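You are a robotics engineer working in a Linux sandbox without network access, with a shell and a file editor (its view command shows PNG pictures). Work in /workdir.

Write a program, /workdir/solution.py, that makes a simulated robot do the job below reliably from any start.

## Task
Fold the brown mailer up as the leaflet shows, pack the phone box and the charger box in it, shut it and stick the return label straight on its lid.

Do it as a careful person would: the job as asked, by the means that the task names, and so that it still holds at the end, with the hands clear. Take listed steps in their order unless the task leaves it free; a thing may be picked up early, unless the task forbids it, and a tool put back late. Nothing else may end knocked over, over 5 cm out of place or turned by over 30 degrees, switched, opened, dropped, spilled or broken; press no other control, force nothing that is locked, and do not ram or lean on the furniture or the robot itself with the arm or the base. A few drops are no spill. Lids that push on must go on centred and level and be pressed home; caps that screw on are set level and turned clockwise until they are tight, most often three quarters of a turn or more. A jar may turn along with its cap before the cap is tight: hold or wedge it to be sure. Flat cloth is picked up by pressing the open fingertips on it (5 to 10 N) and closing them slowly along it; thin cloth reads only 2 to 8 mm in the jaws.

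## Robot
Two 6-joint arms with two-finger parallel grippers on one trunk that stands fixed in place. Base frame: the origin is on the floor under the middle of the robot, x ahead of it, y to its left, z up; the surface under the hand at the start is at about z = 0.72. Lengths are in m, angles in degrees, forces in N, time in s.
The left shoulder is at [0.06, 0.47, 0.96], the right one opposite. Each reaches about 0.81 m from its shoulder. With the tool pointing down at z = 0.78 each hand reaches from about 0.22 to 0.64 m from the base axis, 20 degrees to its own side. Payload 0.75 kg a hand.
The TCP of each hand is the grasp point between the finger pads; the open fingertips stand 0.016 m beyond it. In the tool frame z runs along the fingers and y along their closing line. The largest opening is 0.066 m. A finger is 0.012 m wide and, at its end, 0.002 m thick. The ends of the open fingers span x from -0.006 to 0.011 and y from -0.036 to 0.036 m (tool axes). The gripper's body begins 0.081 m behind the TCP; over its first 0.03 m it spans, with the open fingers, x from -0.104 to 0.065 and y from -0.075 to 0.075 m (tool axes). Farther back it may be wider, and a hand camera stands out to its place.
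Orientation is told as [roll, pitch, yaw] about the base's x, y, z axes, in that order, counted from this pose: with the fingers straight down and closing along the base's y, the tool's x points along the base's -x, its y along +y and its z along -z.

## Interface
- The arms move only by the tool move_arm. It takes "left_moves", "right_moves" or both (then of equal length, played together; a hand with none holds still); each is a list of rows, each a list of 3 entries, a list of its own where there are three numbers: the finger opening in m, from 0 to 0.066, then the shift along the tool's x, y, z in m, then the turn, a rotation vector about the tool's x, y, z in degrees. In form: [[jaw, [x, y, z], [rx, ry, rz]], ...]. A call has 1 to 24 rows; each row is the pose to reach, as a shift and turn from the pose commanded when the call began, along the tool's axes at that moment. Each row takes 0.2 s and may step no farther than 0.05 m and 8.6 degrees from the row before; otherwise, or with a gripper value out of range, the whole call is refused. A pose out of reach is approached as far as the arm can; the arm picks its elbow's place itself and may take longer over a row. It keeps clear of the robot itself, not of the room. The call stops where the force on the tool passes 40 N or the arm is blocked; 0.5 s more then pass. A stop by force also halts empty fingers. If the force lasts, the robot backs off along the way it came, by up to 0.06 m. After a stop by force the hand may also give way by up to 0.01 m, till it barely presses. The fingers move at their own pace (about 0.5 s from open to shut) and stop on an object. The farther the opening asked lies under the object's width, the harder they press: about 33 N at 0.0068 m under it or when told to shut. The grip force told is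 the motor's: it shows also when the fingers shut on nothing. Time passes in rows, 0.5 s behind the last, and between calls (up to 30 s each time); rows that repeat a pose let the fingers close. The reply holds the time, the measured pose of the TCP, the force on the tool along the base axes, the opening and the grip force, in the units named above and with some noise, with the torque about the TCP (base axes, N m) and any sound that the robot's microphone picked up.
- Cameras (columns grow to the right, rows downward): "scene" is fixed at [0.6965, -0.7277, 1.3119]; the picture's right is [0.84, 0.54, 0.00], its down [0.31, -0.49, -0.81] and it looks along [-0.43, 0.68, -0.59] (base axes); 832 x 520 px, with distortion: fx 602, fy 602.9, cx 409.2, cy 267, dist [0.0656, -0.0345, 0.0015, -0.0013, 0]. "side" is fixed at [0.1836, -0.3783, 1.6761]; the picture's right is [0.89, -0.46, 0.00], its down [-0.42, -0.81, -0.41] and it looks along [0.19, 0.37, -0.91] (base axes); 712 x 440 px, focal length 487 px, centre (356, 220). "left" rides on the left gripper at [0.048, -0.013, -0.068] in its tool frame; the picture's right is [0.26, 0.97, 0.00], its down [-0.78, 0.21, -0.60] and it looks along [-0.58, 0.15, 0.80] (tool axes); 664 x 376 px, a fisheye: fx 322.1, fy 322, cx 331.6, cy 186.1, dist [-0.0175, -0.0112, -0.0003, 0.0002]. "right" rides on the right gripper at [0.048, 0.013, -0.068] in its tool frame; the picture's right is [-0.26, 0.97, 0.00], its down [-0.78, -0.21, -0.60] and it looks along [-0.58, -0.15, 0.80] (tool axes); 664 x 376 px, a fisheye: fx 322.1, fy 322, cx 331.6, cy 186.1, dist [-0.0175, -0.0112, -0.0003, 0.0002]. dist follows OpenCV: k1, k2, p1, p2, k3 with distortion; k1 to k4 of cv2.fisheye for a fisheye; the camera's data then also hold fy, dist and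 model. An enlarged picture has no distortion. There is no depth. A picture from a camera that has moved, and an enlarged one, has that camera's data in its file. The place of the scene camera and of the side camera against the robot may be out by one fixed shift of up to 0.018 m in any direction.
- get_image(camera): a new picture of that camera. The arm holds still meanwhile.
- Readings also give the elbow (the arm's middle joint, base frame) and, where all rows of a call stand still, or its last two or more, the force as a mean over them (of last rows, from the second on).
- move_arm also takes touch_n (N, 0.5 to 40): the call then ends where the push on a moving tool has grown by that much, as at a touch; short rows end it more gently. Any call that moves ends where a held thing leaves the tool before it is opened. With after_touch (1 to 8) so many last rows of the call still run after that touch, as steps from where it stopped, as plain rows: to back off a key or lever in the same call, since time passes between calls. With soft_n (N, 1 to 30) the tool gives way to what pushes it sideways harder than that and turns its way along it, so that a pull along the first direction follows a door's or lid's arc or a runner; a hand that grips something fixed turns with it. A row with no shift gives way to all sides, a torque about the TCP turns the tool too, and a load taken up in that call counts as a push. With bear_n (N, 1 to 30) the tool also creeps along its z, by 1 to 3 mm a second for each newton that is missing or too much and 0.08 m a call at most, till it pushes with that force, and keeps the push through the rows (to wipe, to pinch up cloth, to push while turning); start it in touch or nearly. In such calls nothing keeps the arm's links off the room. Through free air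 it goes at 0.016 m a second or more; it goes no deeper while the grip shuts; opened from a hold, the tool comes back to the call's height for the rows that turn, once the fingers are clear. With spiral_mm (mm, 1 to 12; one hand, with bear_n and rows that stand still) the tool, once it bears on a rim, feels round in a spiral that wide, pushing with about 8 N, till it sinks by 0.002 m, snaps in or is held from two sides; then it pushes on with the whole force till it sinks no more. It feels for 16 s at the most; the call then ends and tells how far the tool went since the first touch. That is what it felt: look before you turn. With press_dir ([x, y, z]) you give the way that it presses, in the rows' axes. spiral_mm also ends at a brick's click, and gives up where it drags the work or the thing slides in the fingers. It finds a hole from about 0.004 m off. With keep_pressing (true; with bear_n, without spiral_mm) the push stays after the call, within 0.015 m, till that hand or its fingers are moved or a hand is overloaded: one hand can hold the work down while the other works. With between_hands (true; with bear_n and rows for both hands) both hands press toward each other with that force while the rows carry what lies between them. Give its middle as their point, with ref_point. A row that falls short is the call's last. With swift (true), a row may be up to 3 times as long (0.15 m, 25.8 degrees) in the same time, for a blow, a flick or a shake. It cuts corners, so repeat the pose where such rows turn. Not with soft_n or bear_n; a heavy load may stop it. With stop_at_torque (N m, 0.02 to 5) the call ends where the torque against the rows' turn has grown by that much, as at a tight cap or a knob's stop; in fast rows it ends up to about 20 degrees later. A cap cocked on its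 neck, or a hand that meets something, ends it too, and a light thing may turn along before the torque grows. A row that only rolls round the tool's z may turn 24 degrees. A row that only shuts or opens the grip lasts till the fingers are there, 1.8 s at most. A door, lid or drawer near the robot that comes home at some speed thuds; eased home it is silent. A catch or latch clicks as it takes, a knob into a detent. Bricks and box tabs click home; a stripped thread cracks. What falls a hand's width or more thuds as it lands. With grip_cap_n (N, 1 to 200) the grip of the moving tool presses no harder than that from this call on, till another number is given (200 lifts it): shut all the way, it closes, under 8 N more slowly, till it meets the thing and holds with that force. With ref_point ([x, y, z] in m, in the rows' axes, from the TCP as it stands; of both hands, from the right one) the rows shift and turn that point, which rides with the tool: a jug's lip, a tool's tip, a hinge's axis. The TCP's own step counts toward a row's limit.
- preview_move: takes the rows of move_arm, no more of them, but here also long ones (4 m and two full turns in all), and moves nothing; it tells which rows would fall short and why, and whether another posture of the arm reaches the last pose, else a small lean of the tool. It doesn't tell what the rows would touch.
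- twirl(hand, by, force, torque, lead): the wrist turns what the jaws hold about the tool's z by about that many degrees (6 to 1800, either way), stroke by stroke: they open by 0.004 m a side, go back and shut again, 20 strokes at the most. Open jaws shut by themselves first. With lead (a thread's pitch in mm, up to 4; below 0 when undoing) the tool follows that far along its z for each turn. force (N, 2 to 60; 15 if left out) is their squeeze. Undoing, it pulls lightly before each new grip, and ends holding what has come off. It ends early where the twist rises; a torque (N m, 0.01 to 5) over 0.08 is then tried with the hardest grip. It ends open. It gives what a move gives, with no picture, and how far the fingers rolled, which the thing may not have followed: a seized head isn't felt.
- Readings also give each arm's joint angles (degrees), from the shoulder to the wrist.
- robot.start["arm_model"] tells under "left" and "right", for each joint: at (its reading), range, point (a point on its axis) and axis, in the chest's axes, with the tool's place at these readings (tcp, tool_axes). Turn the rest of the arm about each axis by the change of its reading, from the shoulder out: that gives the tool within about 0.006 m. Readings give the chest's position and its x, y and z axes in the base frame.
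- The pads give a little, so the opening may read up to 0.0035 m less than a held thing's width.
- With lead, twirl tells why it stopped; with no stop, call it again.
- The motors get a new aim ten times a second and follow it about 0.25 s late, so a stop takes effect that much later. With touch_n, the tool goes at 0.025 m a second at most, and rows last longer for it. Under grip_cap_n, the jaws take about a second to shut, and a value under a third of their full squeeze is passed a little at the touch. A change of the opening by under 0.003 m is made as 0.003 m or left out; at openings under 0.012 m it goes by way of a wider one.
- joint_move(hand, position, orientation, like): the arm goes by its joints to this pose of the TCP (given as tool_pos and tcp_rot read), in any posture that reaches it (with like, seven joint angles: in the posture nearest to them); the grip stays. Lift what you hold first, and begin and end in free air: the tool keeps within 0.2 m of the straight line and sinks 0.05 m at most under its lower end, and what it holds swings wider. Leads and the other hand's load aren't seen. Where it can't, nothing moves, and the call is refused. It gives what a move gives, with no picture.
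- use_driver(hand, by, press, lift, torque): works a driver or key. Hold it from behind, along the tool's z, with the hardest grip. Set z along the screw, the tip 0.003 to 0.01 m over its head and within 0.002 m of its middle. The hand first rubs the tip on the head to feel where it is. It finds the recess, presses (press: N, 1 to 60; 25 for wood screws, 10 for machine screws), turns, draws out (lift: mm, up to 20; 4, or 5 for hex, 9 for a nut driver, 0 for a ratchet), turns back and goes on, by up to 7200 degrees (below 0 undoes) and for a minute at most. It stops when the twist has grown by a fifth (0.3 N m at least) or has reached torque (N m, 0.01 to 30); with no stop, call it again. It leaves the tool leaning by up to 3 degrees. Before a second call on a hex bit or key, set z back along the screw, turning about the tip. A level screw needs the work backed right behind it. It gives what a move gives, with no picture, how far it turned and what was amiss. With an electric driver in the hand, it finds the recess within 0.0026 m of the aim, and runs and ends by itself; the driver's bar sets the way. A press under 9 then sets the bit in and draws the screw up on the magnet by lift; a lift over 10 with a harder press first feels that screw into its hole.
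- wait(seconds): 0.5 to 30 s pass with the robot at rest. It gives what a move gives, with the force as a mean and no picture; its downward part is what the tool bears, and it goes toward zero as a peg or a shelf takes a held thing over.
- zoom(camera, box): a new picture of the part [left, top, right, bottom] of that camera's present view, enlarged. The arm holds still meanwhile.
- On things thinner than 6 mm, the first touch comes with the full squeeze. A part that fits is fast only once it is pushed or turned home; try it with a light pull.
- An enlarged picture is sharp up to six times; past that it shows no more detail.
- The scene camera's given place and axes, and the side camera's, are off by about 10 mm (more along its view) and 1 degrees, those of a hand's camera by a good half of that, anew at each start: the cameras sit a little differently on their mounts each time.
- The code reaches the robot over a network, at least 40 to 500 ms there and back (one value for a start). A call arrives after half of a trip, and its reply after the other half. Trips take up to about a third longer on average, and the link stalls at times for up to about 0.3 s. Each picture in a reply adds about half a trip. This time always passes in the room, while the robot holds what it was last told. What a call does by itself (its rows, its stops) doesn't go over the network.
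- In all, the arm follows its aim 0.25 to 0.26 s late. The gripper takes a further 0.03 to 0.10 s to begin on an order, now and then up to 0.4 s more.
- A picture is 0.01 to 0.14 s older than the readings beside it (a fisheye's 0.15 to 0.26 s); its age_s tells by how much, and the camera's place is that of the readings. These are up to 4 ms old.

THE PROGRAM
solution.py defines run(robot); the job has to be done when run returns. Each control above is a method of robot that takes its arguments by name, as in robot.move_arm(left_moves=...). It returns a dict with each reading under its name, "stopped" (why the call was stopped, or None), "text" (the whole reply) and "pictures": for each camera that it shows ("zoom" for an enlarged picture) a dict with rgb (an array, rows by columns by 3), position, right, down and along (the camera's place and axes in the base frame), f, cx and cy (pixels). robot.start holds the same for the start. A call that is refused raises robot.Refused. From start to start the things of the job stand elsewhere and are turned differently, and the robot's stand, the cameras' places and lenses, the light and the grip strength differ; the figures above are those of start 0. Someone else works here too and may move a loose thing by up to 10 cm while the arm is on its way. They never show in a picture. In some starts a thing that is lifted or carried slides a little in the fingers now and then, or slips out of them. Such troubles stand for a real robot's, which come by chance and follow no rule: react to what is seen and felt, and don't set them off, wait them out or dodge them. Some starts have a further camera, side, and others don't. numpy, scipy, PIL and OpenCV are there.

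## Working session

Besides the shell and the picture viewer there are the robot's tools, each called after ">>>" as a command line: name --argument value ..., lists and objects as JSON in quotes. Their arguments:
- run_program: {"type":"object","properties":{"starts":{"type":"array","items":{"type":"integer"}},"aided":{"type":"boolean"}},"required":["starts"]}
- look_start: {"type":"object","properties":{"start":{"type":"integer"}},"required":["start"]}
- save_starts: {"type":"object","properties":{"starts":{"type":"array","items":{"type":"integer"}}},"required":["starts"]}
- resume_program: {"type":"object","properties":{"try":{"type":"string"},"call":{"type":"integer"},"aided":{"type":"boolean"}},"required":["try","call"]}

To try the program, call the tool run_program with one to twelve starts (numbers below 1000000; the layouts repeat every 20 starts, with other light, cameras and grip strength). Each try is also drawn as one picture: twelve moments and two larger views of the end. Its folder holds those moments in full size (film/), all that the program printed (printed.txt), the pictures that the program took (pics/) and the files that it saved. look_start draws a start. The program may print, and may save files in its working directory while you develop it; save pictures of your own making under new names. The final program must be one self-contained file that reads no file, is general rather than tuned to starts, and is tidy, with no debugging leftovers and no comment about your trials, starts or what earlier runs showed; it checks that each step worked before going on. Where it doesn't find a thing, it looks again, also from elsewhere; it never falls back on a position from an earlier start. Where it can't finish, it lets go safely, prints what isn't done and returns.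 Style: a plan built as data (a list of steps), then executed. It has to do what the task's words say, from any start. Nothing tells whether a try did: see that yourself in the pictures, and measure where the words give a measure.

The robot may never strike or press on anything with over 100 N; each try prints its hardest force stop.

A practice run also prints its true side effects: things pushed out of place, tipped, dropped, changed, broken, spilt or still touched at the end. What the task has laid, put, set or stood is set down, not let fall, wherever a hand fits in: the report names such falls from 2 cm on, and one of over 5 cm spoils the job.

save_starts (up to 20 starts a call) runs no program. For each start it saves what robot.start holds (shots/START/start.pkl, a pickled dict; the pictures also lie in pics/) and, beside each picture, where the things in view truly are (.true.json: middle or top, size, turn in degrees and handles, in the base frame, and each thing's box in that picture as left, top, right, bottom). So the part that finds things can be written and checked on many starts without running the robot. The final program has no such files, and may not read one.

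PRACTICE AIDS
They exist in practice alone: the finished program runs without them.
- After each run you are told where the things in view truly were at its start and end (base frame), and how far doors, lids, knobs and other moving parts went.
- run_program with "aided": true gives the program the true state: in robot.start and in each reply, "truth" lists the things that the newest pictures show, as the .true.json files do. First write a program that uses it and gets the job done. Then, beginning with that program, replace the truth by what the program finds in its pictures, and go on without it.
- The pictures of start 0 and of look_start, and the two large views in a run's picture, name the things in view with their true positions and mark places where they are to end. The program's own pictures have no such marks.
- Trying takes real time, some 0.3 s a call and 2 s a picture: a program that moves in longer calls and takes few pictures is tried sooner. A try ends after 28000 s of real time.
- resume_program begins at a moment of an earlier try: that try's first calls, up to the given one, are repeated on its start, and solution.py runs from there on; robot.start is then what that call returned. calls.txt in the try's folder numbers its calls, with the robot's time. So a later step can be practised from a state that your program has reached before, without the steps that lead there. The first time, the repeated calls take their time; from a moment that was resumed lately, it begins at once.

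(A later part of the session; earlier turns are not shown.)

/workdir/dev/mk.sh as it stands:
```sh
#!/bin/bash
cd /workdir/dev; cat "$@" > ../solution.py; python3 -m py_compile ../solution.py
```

>>> resume_program --try "064_start4" --call 424 --aided true

```text
start 4: the program ran to its end; ended at 957 s after 44 calls; force stops 0; side effects: none; picture: runs/066_start4/film.png
truly, at the start (base frame, m): brown mailer middle [0.294, 0.004, 0.721], turned -84.0 degrees; phone box middle [0.471, 0.245, 0.729], turned 47.0 degrees; brown mailer inside top [0.298, 0.004, 0.723], turned -84.0 degrees; charger box middle [0.588, 0.176, 0.729], turned 5.0 degrees; return label middle [0.452, -0.274, 0.795], turned -110.0 degrees; brown mailer right outer wall middle [0.307, -0.124, 0.721], turned to -0.0 degrees (shut 90.0, open 0.0); brown mailer right wall top middle [0.31, -0.157, 0.721], turned to 0.0 degrees (shut 90.0, open 0.0); brown mailer right back ear middle [0.39, -0.107, 0.721], turned to 0.0 degrees (shut 90.0, open 0.0); brown mailer right inner wall middle [0.314, -0.189, 0.721], turned to 0.0 degrees (shut 90.0, open 0.0); brown mailer right front ear middle [0.222, -0.124, 0.721], turned to -0.0 degrees (shut 90.0, open 0.0); brown mailer left back ear middle [0.367, 0.131, 0.721], turned to 0.0 degrees (shut 90.0, open 0.0); brown mailer left lid wing middle [0.454, 0.129, 0.721], turned to 0.0 degrees (shut 90.0, open 0.0); brown mailer back wall middle [0.38, 0.012, 0.721], turned to -0.0 degrees (shut 90.0, open 0.0); brown mailer right lid wing middle [0.476, -0.088, 0.721], turned to 0.0 degrees (shut 90.0, open 0.0); brown mailer left inner wall middle [0.275, 0.196, 0.721], turned to 0.0 degrees (shut 90.0, open 0.0);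 brown mailer left wall top middle [0.278, 0.164, 0.721], turned to 0.0 degrees (shut 90.0, open 0.0)
truly, at the end (base frame, m): brown mailer middle [0.315, 0.116, 0.721], turned -91.0 degrees; phone box middle [0.473, 0.244, 0.729], turned 49.0 degrees; brown mailer inside top [0.319, 0.116, 0.723], turned -91.0 degrees; charger box middle [0.588, 0.176, 0.729], turned 5.0 degrees; return label middle [0.452, -0.274, 0.795], turned -110.0 degrees; brown mailer left lid wing middle [0.389, 0.223, 0.835], turned to -0.9 degrees (shut 90.0, open 0.0); brown mailer left wall top middle [0.318, 0.252, 0.77], turned to 45.3 degrees (shut 90.0, open 0.0); brown mailer left inner wall middle [0.318, 0.227, 0.787], turned to 55.7 degrees (shut 90.0, open 0.0); brown mailer left outer wall middle [0.318, 0.234, 0.744], turned to 49.8 degrees (shut 90.0, open 0.0); brown mailer left back ear middle [0.353, 0.214, 0.753], turned to 82.4 degrees (shut 90.0, open 0.0); brown mailer left front ear middle [0.283, 0.213, 0.752], turned to 89.2 degrees (shut 90.0, open 0.0); brown mailer right lid wing middle [0.383, 0.006, 0.835], turned to -0.6 degrees (shut 90.0, open 0.0); brown mailer right inner wall middle [0.31, -0.076, 0.728], turned to 12.5 degrees (shut 90.0, open 0.0); brown mailer right wall top middle [0.311, -0.044, 0.722], turned to 0.4 degrees (shut 90.0, open 0.0); brown mailer tuck flap middle [0.396, 0.114, 0.915], turned to -0.0 degrees (shut 90.0, open 0.0); brown mailer lid middle [0.386, 0.115, 0.835], turned to -0.3 degrees (shut 90.0, open 0.0)
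truly, parts that move: brown mailer right outer wall turns from 90 (shut) to 0 (open) degrees: -0 at the start, -0 to 0.2 on the way, 0.1 at the end; brown mailer right wall top turns from 90 (shut) to 0 (open) degrees: 0 at the start, 0 to 0.5 on the way, 0.4 at the end; brown mailer right back ear turns from 90 (shut) to 0 (open) degrees: 0 at the start, 0 to 89.8 on the way, 89.7 at the end; brown mailer right inner wall turns from 90 (shut) to 0 (open) degrees: 0 at the start, 0 to 12.5 on the way, 12.5 at the end; brown mailer right front ear turns from 90 (shut) to 0 (open) degrees: -0 at the start, -0 to 90.1 on the way, 90 at the end; brown mailer left back ear turns from 90 (shut) to 0 (open) degrees: 0 at the start, 0 to 96.3 on the way, 82.4 at the end; brown mailer left lid wing turns from 90 (shut) to 0 (open) degrees: 0 at the start, -0.9 to 0 on the way, -0.9 at the end; brown mailer back wall turns from 90 (shut) to 0 (open) degrees: -0 at the start, -0 to 84.9 on the way, 82.9 at the end
7 roll the left side over @425
  plan 38 opt0 [0.321 0.118] -2 tow=None gap 38 margin 6 lee 1
   ! 905 right hand out of reach: row 6 (row 6: the arm would meet the robot's body; short by 0.008 m and 1.0 degrees)
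#0 [-28  71  22] l d[ 0  2 -1] F[-3  2  2] w29 box[0 0]-0 outerR=0 topR=0 back_earR=90 innerR=12 front_earR=90 back_earL=89 wingL=-1 back=83 wingR=-1 innerL=77 topL=83 outerL=89 front=84 front_earL=89 lid=-0 tuck=-0
#1 [-28  79  19] l d[1 1 1] F[-4 -1  3] w27 box[0 0]-0 innerL=88 topL=80
#2 [-28  89  18] l d[ 2 -6  3] F[-3 -6  3] w24 box[0 1]-0 innerL=96 topL=75
#3 [-28  90  13] l d[ 3 -7  4] F[ 1 -7 10] w24 box[0 1]-0 
#4 [-28  78  13] l d[ 1 -2  0] F[ 3 -4 -3] w42 box[0 1]-0 innerL=92
  952s outerL=50 topL=45 innerL=56 | moved [-3. -4.] -0.0
  TROUBLE the inner wall has not stayed down [('roll_side', 1271)]
  956s  | moved [-0.  0.] -0.0
FAILED roll the left side over
real 47
```

```bash
cd /workdir/src; wc -l *.py mk.sh; cat mk.sh; cat a_math.py b_arms.py
```

```text
  191 a_math.py
  251 b_arms.py
   62 c_model.py
   61 d_vision.py
   38 e_calib.py
  341 f_strokes.py
  197 g_room.py
  229 h_job.py
   95 z_aided.py
    3 mk.sh
 1468 total
#!/bin/bash
# usage: mk.sh "N0=0;RESUME=None;LAST=99;TRIES=2" [extra files]
cd /workdir/src; cfg="$1"; shift; (cat a_math.py b_arms.py c_model.py d_vision.py e_calib.py f_strokes.py g_room.py h_job.py; echo "N0=0;RESUME=None;LAST=99;TRIES=2;$cfg"; cat z_aided.py "$@") > ../solution.py; python3 -m py_compile ../solution.py
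"""Fold the brown mailer, pack both boxes in it, shut it and stick the return label on.

The job is a list of steps (PLAN). A step is carried out by strokes, which are lists of hand
moves in the mailer's frame, and is checked with the hand cameras before the next one begins.
Lengths are in metres in the base frame and in millimetres in the mailer's frame, where u runs
from the front wall to the lid, v to the left and z up.
"""
import re
from collections import namedtuple
from itertools import product

import cv2
import numpy as np
from scipy.optimize import least_squares

TABLE = 0.72
SIDES = {'left': 1, 'right': -1}
UP = np.array([0., 0., 1.])
DOWN = np.diag([-1., 1., -1.])              # the tool pointing down, closing along y
MIRROR = np.diag([1., -1., 1.])
TIP = np.array([0.0025, 0., 0.016])         # the fingertips in the tool frame
norm, rad, deg = np.linalg.norm, np.radians, np.degrees


class Trouble(Exception):
    """Something went wrong that another attempt may mend."""


# ---------------------------------------------------------------- geometry

def unit(v):
    return np.asarray(v, float) / norm(v)


def rot(vector):
    return cv2.Rodrigues(np.asarray(vector, float))[0]


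def rotvec(R):
    w = np.array([R[2, 1] - R[1, 2], R[0, 2] - R[2, 0], R[1, 0] - R[0, 1]]) / 2
    s, c = norm(w), (np.trace(R) - 1) / 2
    if s < 1e-6 and c < 0:
        return cv2.Rodrigues(np.ascontiguousarray(R))[0].ravel()
    return w * (np.arctan2(s, c) / s if s > 1e-9 else 1)


def rx(a):
    c, s = np.cos(a), np.sin(a)
    return np.array([[1, 0, 0], [0, c, -s], [0, s, c]])


def ry(a):
    c, s = np.cos(a), np.sin(a)
    return np.array([[c, 0, s], [0, 1, 0], [-s, 0, c]])


def rz(a):
    c, s = np.cos(a), np.sin(a)
    return np.array([[c, -s, 0], [s, c, 0], [0, 0, 1]])


def pose(p, R=np.eye(3)):
    T = np.eye(4)
    T[:3, :3], T[:3, 3] = R, p
    return T


def inv(T):
    return pose(-T[:3, :3].T @ T[:3, 3], T[:3, :3].T)


def apply(T, points):
    return np.asarray(points) @ T[:3, :3].T + T[:3, 3]


def twist(x):
    return pose(x[:3], rot(x[3:6]))


def blend(A, B, t):
    turn = rotvec(A[:3, :3].T @ B[:3, :3])
    return pose(A[:3, 3] + t * (B[:3, 3] - A[:3, 3]), A[:3, :3] @ rot(t * turn))


def apart(A, B):
    """Distance and angle (degrees) between two poses."""
    return norm(A[:3, 3] - B[:3, 3]), deg(norm(rotvec(A[:3, :3].T @ B[:3, :3])))


def planar(x, y, yaw, z=TABLE):
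    return pose([x, y, z], rz(yaw))


def xy_yaw(T):
    return np.array([T[0, 3], T[1, 3], np.arctan2(T[1, 0] - T[0, 1], T[0, 0] + T[1, 1])])


def at_tip(p, R, offset=TIP):
    """The tool pose that puts the fingertips at p."""
    return pose(np.asarray(p) - R @ offset, R)


def lean(u=0, v=0, spin=0):
    """A hand leaning toward +v, then toward +u. At spin 0 it closes along v, camera toward -u."""
    return ry(rad(u)) @ rx(-rad(v)) @ rz(rad(spin)) @ DOWN


def tool(wrist, closing):
    """A hand whose wrist lies in one direction and whose fingers close along the other."""
    z = -unit(wrist)
    y = unit(closing - z * (z @ closing))
    return np.c_[np.cross(y, z), y, z]


# ---------------------------------------------------------------- arm kinematics

LIMITS = rad([[-175, 175], [-104, 70], [2, 178], [-175, 175], [-105, 126], [-175, 175]])
UPPER_ARM, FOREARM, WRIST = np.array([0.0596, 0, 0.3]), 0.3, 0.1997
STIFFNESS = np.array([60., 245., 220., 12., 37., 12.])      # N m per radian
FRICTION = rad([0.25, 0.67, 0.45, 0.15, 0.12, 0.3])         # how far each joint trails its aim


def shoulder(side):
    return np.array([0.06, 0.47 * side, 0.96])


def links(side, q):
    """The tool pose, and a point and the axis of each joint."""
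    S, R1 = shoulder(side), rz(-side * q[0])
    R2 = R1 @ ry(q[1])
    R3 = R2 @ ry(q[2])
    R4 = R3 @ rz(-side * q[3])
    R = R4 @ ry(q[4]) @ rz(-side * q[5])
    elbow = S + R2 @ UPPER_ARM
    wrist = elbow + R3[:, 2] * FOREARM
    axes = [-side * UP, R1[:, 1], R1[:, 1], -side * R3[:, 2], R4[:, 1], -side * R[:, 2]]
    points = [S, S, elbow, wrist, wrist, wrist]
    return pose(wrist + R[:, 2] * WRIST, R), np.array(points), np.array(axes)


def fk(side, q):
    return links(side, q)[0]


def jacobian(side, q, offset):
    T, points, axes = links(side, q)
    return np.cross(axes, apply(T, offset) - points).T


def gravity(side, q):
    """The torque of the arm's weight on each joint."""
    T, P, A = links(side, q)
    centres = np.array([(P[1] + P[2]) / 2, (P[2] + P[4]) / 2, apply(T, [0, 0, -0.11])])
    mass = np.array([[1, 1, 1]] * 2 + [[0, 1, 1]] + [[0, 0, 1]] * 3) * [0.8, 0.9, 0.9]
    arm = centres[None] - P[:, None]
    return -9.81 * (mass * (arm[..., 1] * A[:, :1] - arm[..., 0] * A[:, 1:2])).sum(1)


def sag(side, q):
    return rad([0, 0.14, 0.14, 0, 0.1, 0]) * gravity(side, q)


def postures(side, T):
    """Joint angles for a pose, with the wrist bent the usual way and flipped."""
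    d = T[:3, 3] - T[:3, 2] * WRIST - shoulder(side)
    azimuth, upper = np.arctan2(d[1], d[0]), norm(UPPER_ARM)
    crook = np.arctan2(UPPER_ARM[0], UPPER_ARM[2])
    bend = np.arccos(np.clip((d @ d - upper ** 2 - FOREARM ** 2) / (2 * upper * FOREARM), -1, 1))
    lift = (np.arctan2(np.hypot(d[0], d[1]), d[2]) - crook
            - np.arctan2(FOREARM * np.sin(bend), upper + FOREARM * np.cos(bend)))
    M = (rz(azimuth) @ ry(lift + bend + crook)).T @ T[:3, :3]
    return [np.array([-side * azimuth, lift, bend + crook,
                      -side * np.arctan2(s * M[1, 2], s * M[0, 2]),
                      s * np.arccos(np.clip(M[2, 2], -1, 1)),
                      -side * np.arctan2(s * M[2, 1], -s * M[2, 0])]) for s in (1, -1)]


def ik(side, T, near):
    """The joint angles for a pose that lie nearest to the given ones."""
    both = postures(side, T)
    for q in both:
        q[[3, 5]] += 2 * np.pi * np.round((near - q)[[3, 5]] / (2 * np.pi))
    return min(both, key=lambda q: norm(q - near))


def leeway(q):
    """Degrees left before a joint's limit, the stretched elbow or the straight wrist."""
    gaps = deg(np.minimum(q - LIMITS[:, 0], LIMITS[:, 1] - q)) + [0, 0, 0, 7, 0, 5]
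    return min(gaps.min(), deg(q[2]) - 22, deg(abs(q[4])) - 5)


# ---------------------------------------------------------------- cameras

def camera_pose(camera):
    u, _, v = np.linalg.svd(np.array([camera['right'], camera['down'], camera['along']]).T)
    return pose(camera['position'], u @ v)


def project(camera, T, points):
    """Pixels of base-frame points, with the camera at pose T."""
    d, k = (np.asarray(points) - T[:3, 3]) @ T[:3, :3], camera.get('dist')
    if camera.get('model') == 'fisheye':
        r = np.hypot(d[..., 0], d[..., 1]) + 1e-12
        t = np.minimum(np.arctan2(r, d[..., 2]), 1.6)
        gain = t * np.polyval([*k[3::-1], 1], t * t) / r
        x, y = d[..., 0] * gain, d[..., 1] * gain
    else:
        x, y = (d[..., i] / np.maximum(d[..., 2], 1e-4) for i in (0, 1))
        if k is not None:
            r2 = np.minimum(x * x + y * y, 1.5)
            gain = np.polyval([k[4], k[1], k[0], 1], r2)
            x, y = (x * gain + 2 * k[2] * x * y + k[3] * (r2 + 2 * x * x),
                    y * gain + k[2] * (r2 + 2 * y * y) + 2 * k[3] * x * y)
    return np.stack([x * camera['f'] + camera['cx'], y * camera.get('fy', camera['f']) + camera['cy']], -1)


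def sample(image, pixels):
    x, y = (np.float32(pixels[..., i]) for i in (0, 1))
    return cv2.remap(image, x, y, cv2.INTER_LINEAR, borderMode=cv2.BORDER_REPLICATE)


# ---------------------------------------------------------------- driving the arms

Aim = namedtuple('Aim', 'pose jaw push')
Row = namedtuple('Row', 'command aim q')


class Arm:
    """One arm: its readings, its calibration and what it was last told."""

    def __init__(self, name):
        self.name, self.side = name, SIDES[name]
        self.calibration = np.zeros(21)     # camera mount, joint offsets, give under weight, shoulder mount
        self.trailing, self.trim, self.contact = np.zeros(6), np.zeros(6), TIP
        self.read = self.q = self.width = self.grip = self.row = None

    def update(self, reply):
        roll, pitch, yaw = rad(reply[self.name + '_tcp_rot'])
        self.read = pose(reply[self.name + '_tool_pos'], rz(yaw) @ ry(pitch) @ rx(roll) @ DOWN)
        self.q = rad(reply[self.name + '_joint angles'])[[0, 1, 3, 4, 5, 6]]
        self.width, self.grip = reply[self.name + '_gripper_width'], reply[self.name + '_grasp_force']

    def error(self, q, calibration=None):
        """What takes a pose as read to the true pose."""
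        c = self.calibration if calibration is None else calibration
        offsets, mount = c[6:12].copy(), pose(shoulder(self.side))
        offsets[[1, 2, 4]] += c[12:15] * gravity(self.side, q)[[1, 2, 4]]
        return mount @ twist(c[15:]) @ inv(mount) @ fk(self.side, q + offsets) @ inv(fk(self.side, q))

    def pose(self):
        return self.error(self.q) @ self.read

    def stay(self, jaw):
        """Take the present pose as the commanded one."""
        self.row = Row(self.read, Aim(self.pose(), jaw, np.zeros(3)), self.q)

    def solve(self, T, near):
        """Joint angles for a true pose. At a limit of the wrist, the fingertips still get there."""
        q = ik(self.side, T, near)
        for _ in range(2):
            target = inv(self.error(q)) @ T
            q = ik(self.side, target, q)
        allowed = np.clip(q, LIMITS[:, 0] + 0.02, LIMITS[:, 1] - 0.02)
        if np.abs(allowed - q)[3:].max() > rad(15) or q[1] > LIMITS[1, 1] + rad(6) or q[2] < rad(12):
            raise Trouble(f'a pose is out of the {self.name} arm\'s reach')
        if (allowed != q)[3:].any():
            q[3:] = allowed[3:]
            for _ in range(3):
                miss = apply(target, self.contact) - apply(fk(self.side, q), self.contact)
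                q[:3] += np.linalg.solve(jacobian(self.side, q, self.contact)[:, :3], miss)
        return q

    def plan(self, aim, before):
        """The row for an aim, allowing for the joints' sag, friction and give."""
        q = self.solve(aim.pose, before)
        self.trailing = np.clip(self.trailing + (q - before) / rad(0.15), -1, 1)
        give = jacobian(self.side, q, self.contact).T @ aim.push / STIFFNESS
        return Row(fk(self.side, q - sag(self.side, q) + FRICTION * self.trailing + self.trim + give), aim, q)


def between(a, b, t):
    return Aim(blend(a.pose, b.pose, t), a.jaw + t * (b.jaw - a.jaw), a.push + t * (b.push - a.push))


class Driver:
    """Moves the arms through true poses."""

    def __init__(self, robot):
        self.robot, self.sounds = robot, []
        self.arms = {side: Arm(name) for name, side in SIDES.items()}
        self.take(robot.wait(seconds=0.5))
        for arm in self.arms.values():
            arm.stay(arm.width)

    def take(self, reply):
        for arm in self.arms.values():
            arm.update(reply)
        if reply.get('heard'):
            self.sounds.append(str(reply['heard']))
        return reply

    def move(self, ways, step=30, turn=7, hold=0, **options):
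        """Lead each arm through its list of aims, by at most step mm and turn degrees a row."""
        rows = {arm: [arm.row] for arm in ways}
        for aims in zip(*ways.values()):
            legs = [(arm, rows[arm][-1].aim, aim) for arm, aim in zip(ways, aims)]
            count = int(np.ceil(max(max(*np.divide(apart(a.pose, b.pose), (step / 1e3, turn)),
                                        norm(b.push - a.push) / 4, 1) for _, a, b in legs) - 1e-6))
            for arm, a, b in legs:
                for t in np.arange(1, count + 1) / count:
                    rows[arm].append(arm.plan(between(a, b, t), rows[arm][-1].q))
        queue = list(zip(*rows.values()))[1:]
        queue += queue[-1:] * hold
        while queue:
            queue = self.send(list(ways), queue, options)

    def send(self, arms, queue, options):
        """Play one call's worth of rows and return those that are left."""
        i, last = 0, [arm.row for arm in arms]
        while i < min(len(queue), 24):
            if any(max(np.divide(apart(a.command, b.command), (0.049, 8.4))) > 1 for a, b in zip(last, queue[i])):
                queue.insert(i, [b._replace(command=blend(a.command, b.command, 0.5)) for a, b in zip(last, queue[i])])
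            else:
                i, last = i + 1, queue[i]
        moves = {}
        for k, arm in enumerate(arms):
            steps = [(rows[k].aim.jaw, inv(arm.row.command) @ rows[k].command) for rows in queue[:i]]
            moves[arm.name + '_moves'] = [[float(np.clip(jaw, 0, 0.066)), T[:3, 3].tolist(),
                                           deg(rotvec(T[:3, :3])).tolist()] for jaw, T in steps]
        reply = self.take(self.robot.move_arm(**moves, **options))
        stopped = str(reply['stopped'] or '')
        if stopped:
            i = min(i, int(next(iter(re.findall(r'row (\d+)', stopped)), i)))
        for arm, row in zip(arms, queue[i - 1]):
            arm.row = row
            if f'{arm.name} hand out of reach' in reply['text']:
                arm.stay(row.aim.jaw)
        if not stopped:
            return queue[i:]
        pressing = [(arm, arm.row) for arm in self.arms.values() if arm not in arms and arm.row.aim.push.any()]
        self.halt(stopped)
        for arm, row in pressing:
            self.send([arm], [[row]], {})
        return queue[i - 1:]

    def halt(self, reason):
        """After a stop both arms stand where they are. Only a grip that slid off is harmless."""
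        for arm in self.arms.values():
            arm.stay(arm.row.aim.jaw)
        if 'held thing' not in reason:
            raise Trouble(reason)

    def settle(self, arms):
        """Trim the commands until the fingertips are where they are meant to be."""
        for _ in range(3):
            off = [a for a in arms if norm(apply(a.pose(), TIP) - apply(a.row.aim.pose, TIP)) > 0.0012]
            if not off:
                return
            for arm in off:
                miss = arm.row.q - ik(arm.side, arm.read, arm.q)
                large, onward = np.abs(miss) > rad(0.06), np.sign(miss) * arm.trailing > 0.5
                arm.trim = arm.trim + np.clip(miss * np.where(onward, 0.9, 0.4), -0.015, 0.015) * large
                arm.trailing = np.where(large, np.sign(miss), arm.trailing)
            self.move({arm: [arm.row.aim] for arm in off}, hold=1)

    def swing(self, arm, aim, flip=False):
        """Go to an aim by the joints, with the wrist bent the usual way or flipped."""
        arm.trim = np.zeros(6)
        if abs(aim.jaw - arm.row.aim.jaw) > 0.002:
            self.move({arm: [arm.row.aim._replace(jaw=aim.jaw)]})
        if self.by_joints(arm, aim, flip):
            return
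        aside = pose([0, 0.08 * arm.side, 0.07])
        self.move({arm: [arm.row.aim._replace(pose=aside @ arm.row.aim.pose)]})
        if not self.by_joints(arm, aim._replace(pose=aside @ aim.pose), flip):
            raise Trouble(f'the {arm.name} arm finds no way to a pose')
        self.move({arm: [aim]})

    def by_joints(self, arm, aim, flip):
        row = arm.plan(aim, postures(arm.side, aim.pose)[flip])
        trailing, M = np.sign(row.q - arm.q), row.command[:3, :3] @ DOWN
        angles = [np.arctan2(M[2, 1], M[2, 2]), -np.arcsin(M[2, 0]), np.arctan2(M[1, 0], M[0, 0])]
        try:
            reply = self.take(self.robot.joint_move(
                hand=arm.name, position=row.command[:3, 3].tolist(), orientation=deg(angles).tolist(),
                like=np.insert(deg(row.q), 2, 0).tolist()))
        except self.robot.Refused:
            return False
        arm.row, arm.trailing = row, trailing
        if reply['stopped']:
            self.halt(reply['stopped'])
        return not reply['stopped']

    def wait(self, seconds):
        self.take(self.robot.wait(seconds=seconds))

    def photo(self, arm):
        """A picture of this hand's camera."""
        return View(self.robot.get_image(camera=arm.name)['pictures'][arm.name], arm)

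    # The verbs of a stroke.

    def perform(self, stroke, side, frame):
        for who, verb, ways, options in stroke:
            getattr(self, 'do_' + verb)([self.arms[w * side] for w in who], frame, *ways, **options)

    @staticmethod
    def aim(arm, frame, way):
        arm.contact = way.offset(arm.side)
        push = frame[:3, :3] @ np.multiply(way.push, (1, arm.side, 1))
        return Aim(frame @ way.pose(arm.side), way.grip / 1e3, push)

    def do_go(self, arms, frame, *ways, **options):
        self.move({arm: [self.aim(arm, frame, way) for way in ways] for arm in arms}, **options)

    def do_turn(self, arms, frame, way, flip):
        for arm in arms:
            self.swing(arm, self.aim(arm, frame, way), flip)

    def do_settle(self, arms, _):
        self.settle(arms)

    def do_relax(self, arms, _):
        for arm in arms:
            arm.trim = np.zeros(6)

    def do_dwell(self, _, __, seconds):
        self.wait(seconds)

    def do_feel(self, arms, _, least, most):
        for arm in arms:
            if not least <= arm.width * 1e3 <= most:
                raise Trouble(f'the {arm.name} hand does not hold what it should')

    def do_pinch(self, arms, frame, first, *ways):
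        self.do_go(arms, frame, first.but(grip=first.jaw - 5, push=first.push), hold=3, grip_cap_n=7)
        extra = np.clip(arms[0].width * 1e3 - first.jaw, -5, 5)
        ways = [way.but(jaw=way.jaw + extra, grip=way.jaw + extra - 5, push=way.push) for way in ways]
        self.do_go(arms, frame, *ways, turn=8, hold=1)
        self.do_go(arms, frame, ways[-1].but((0, 0, 2)), hold=1)
```

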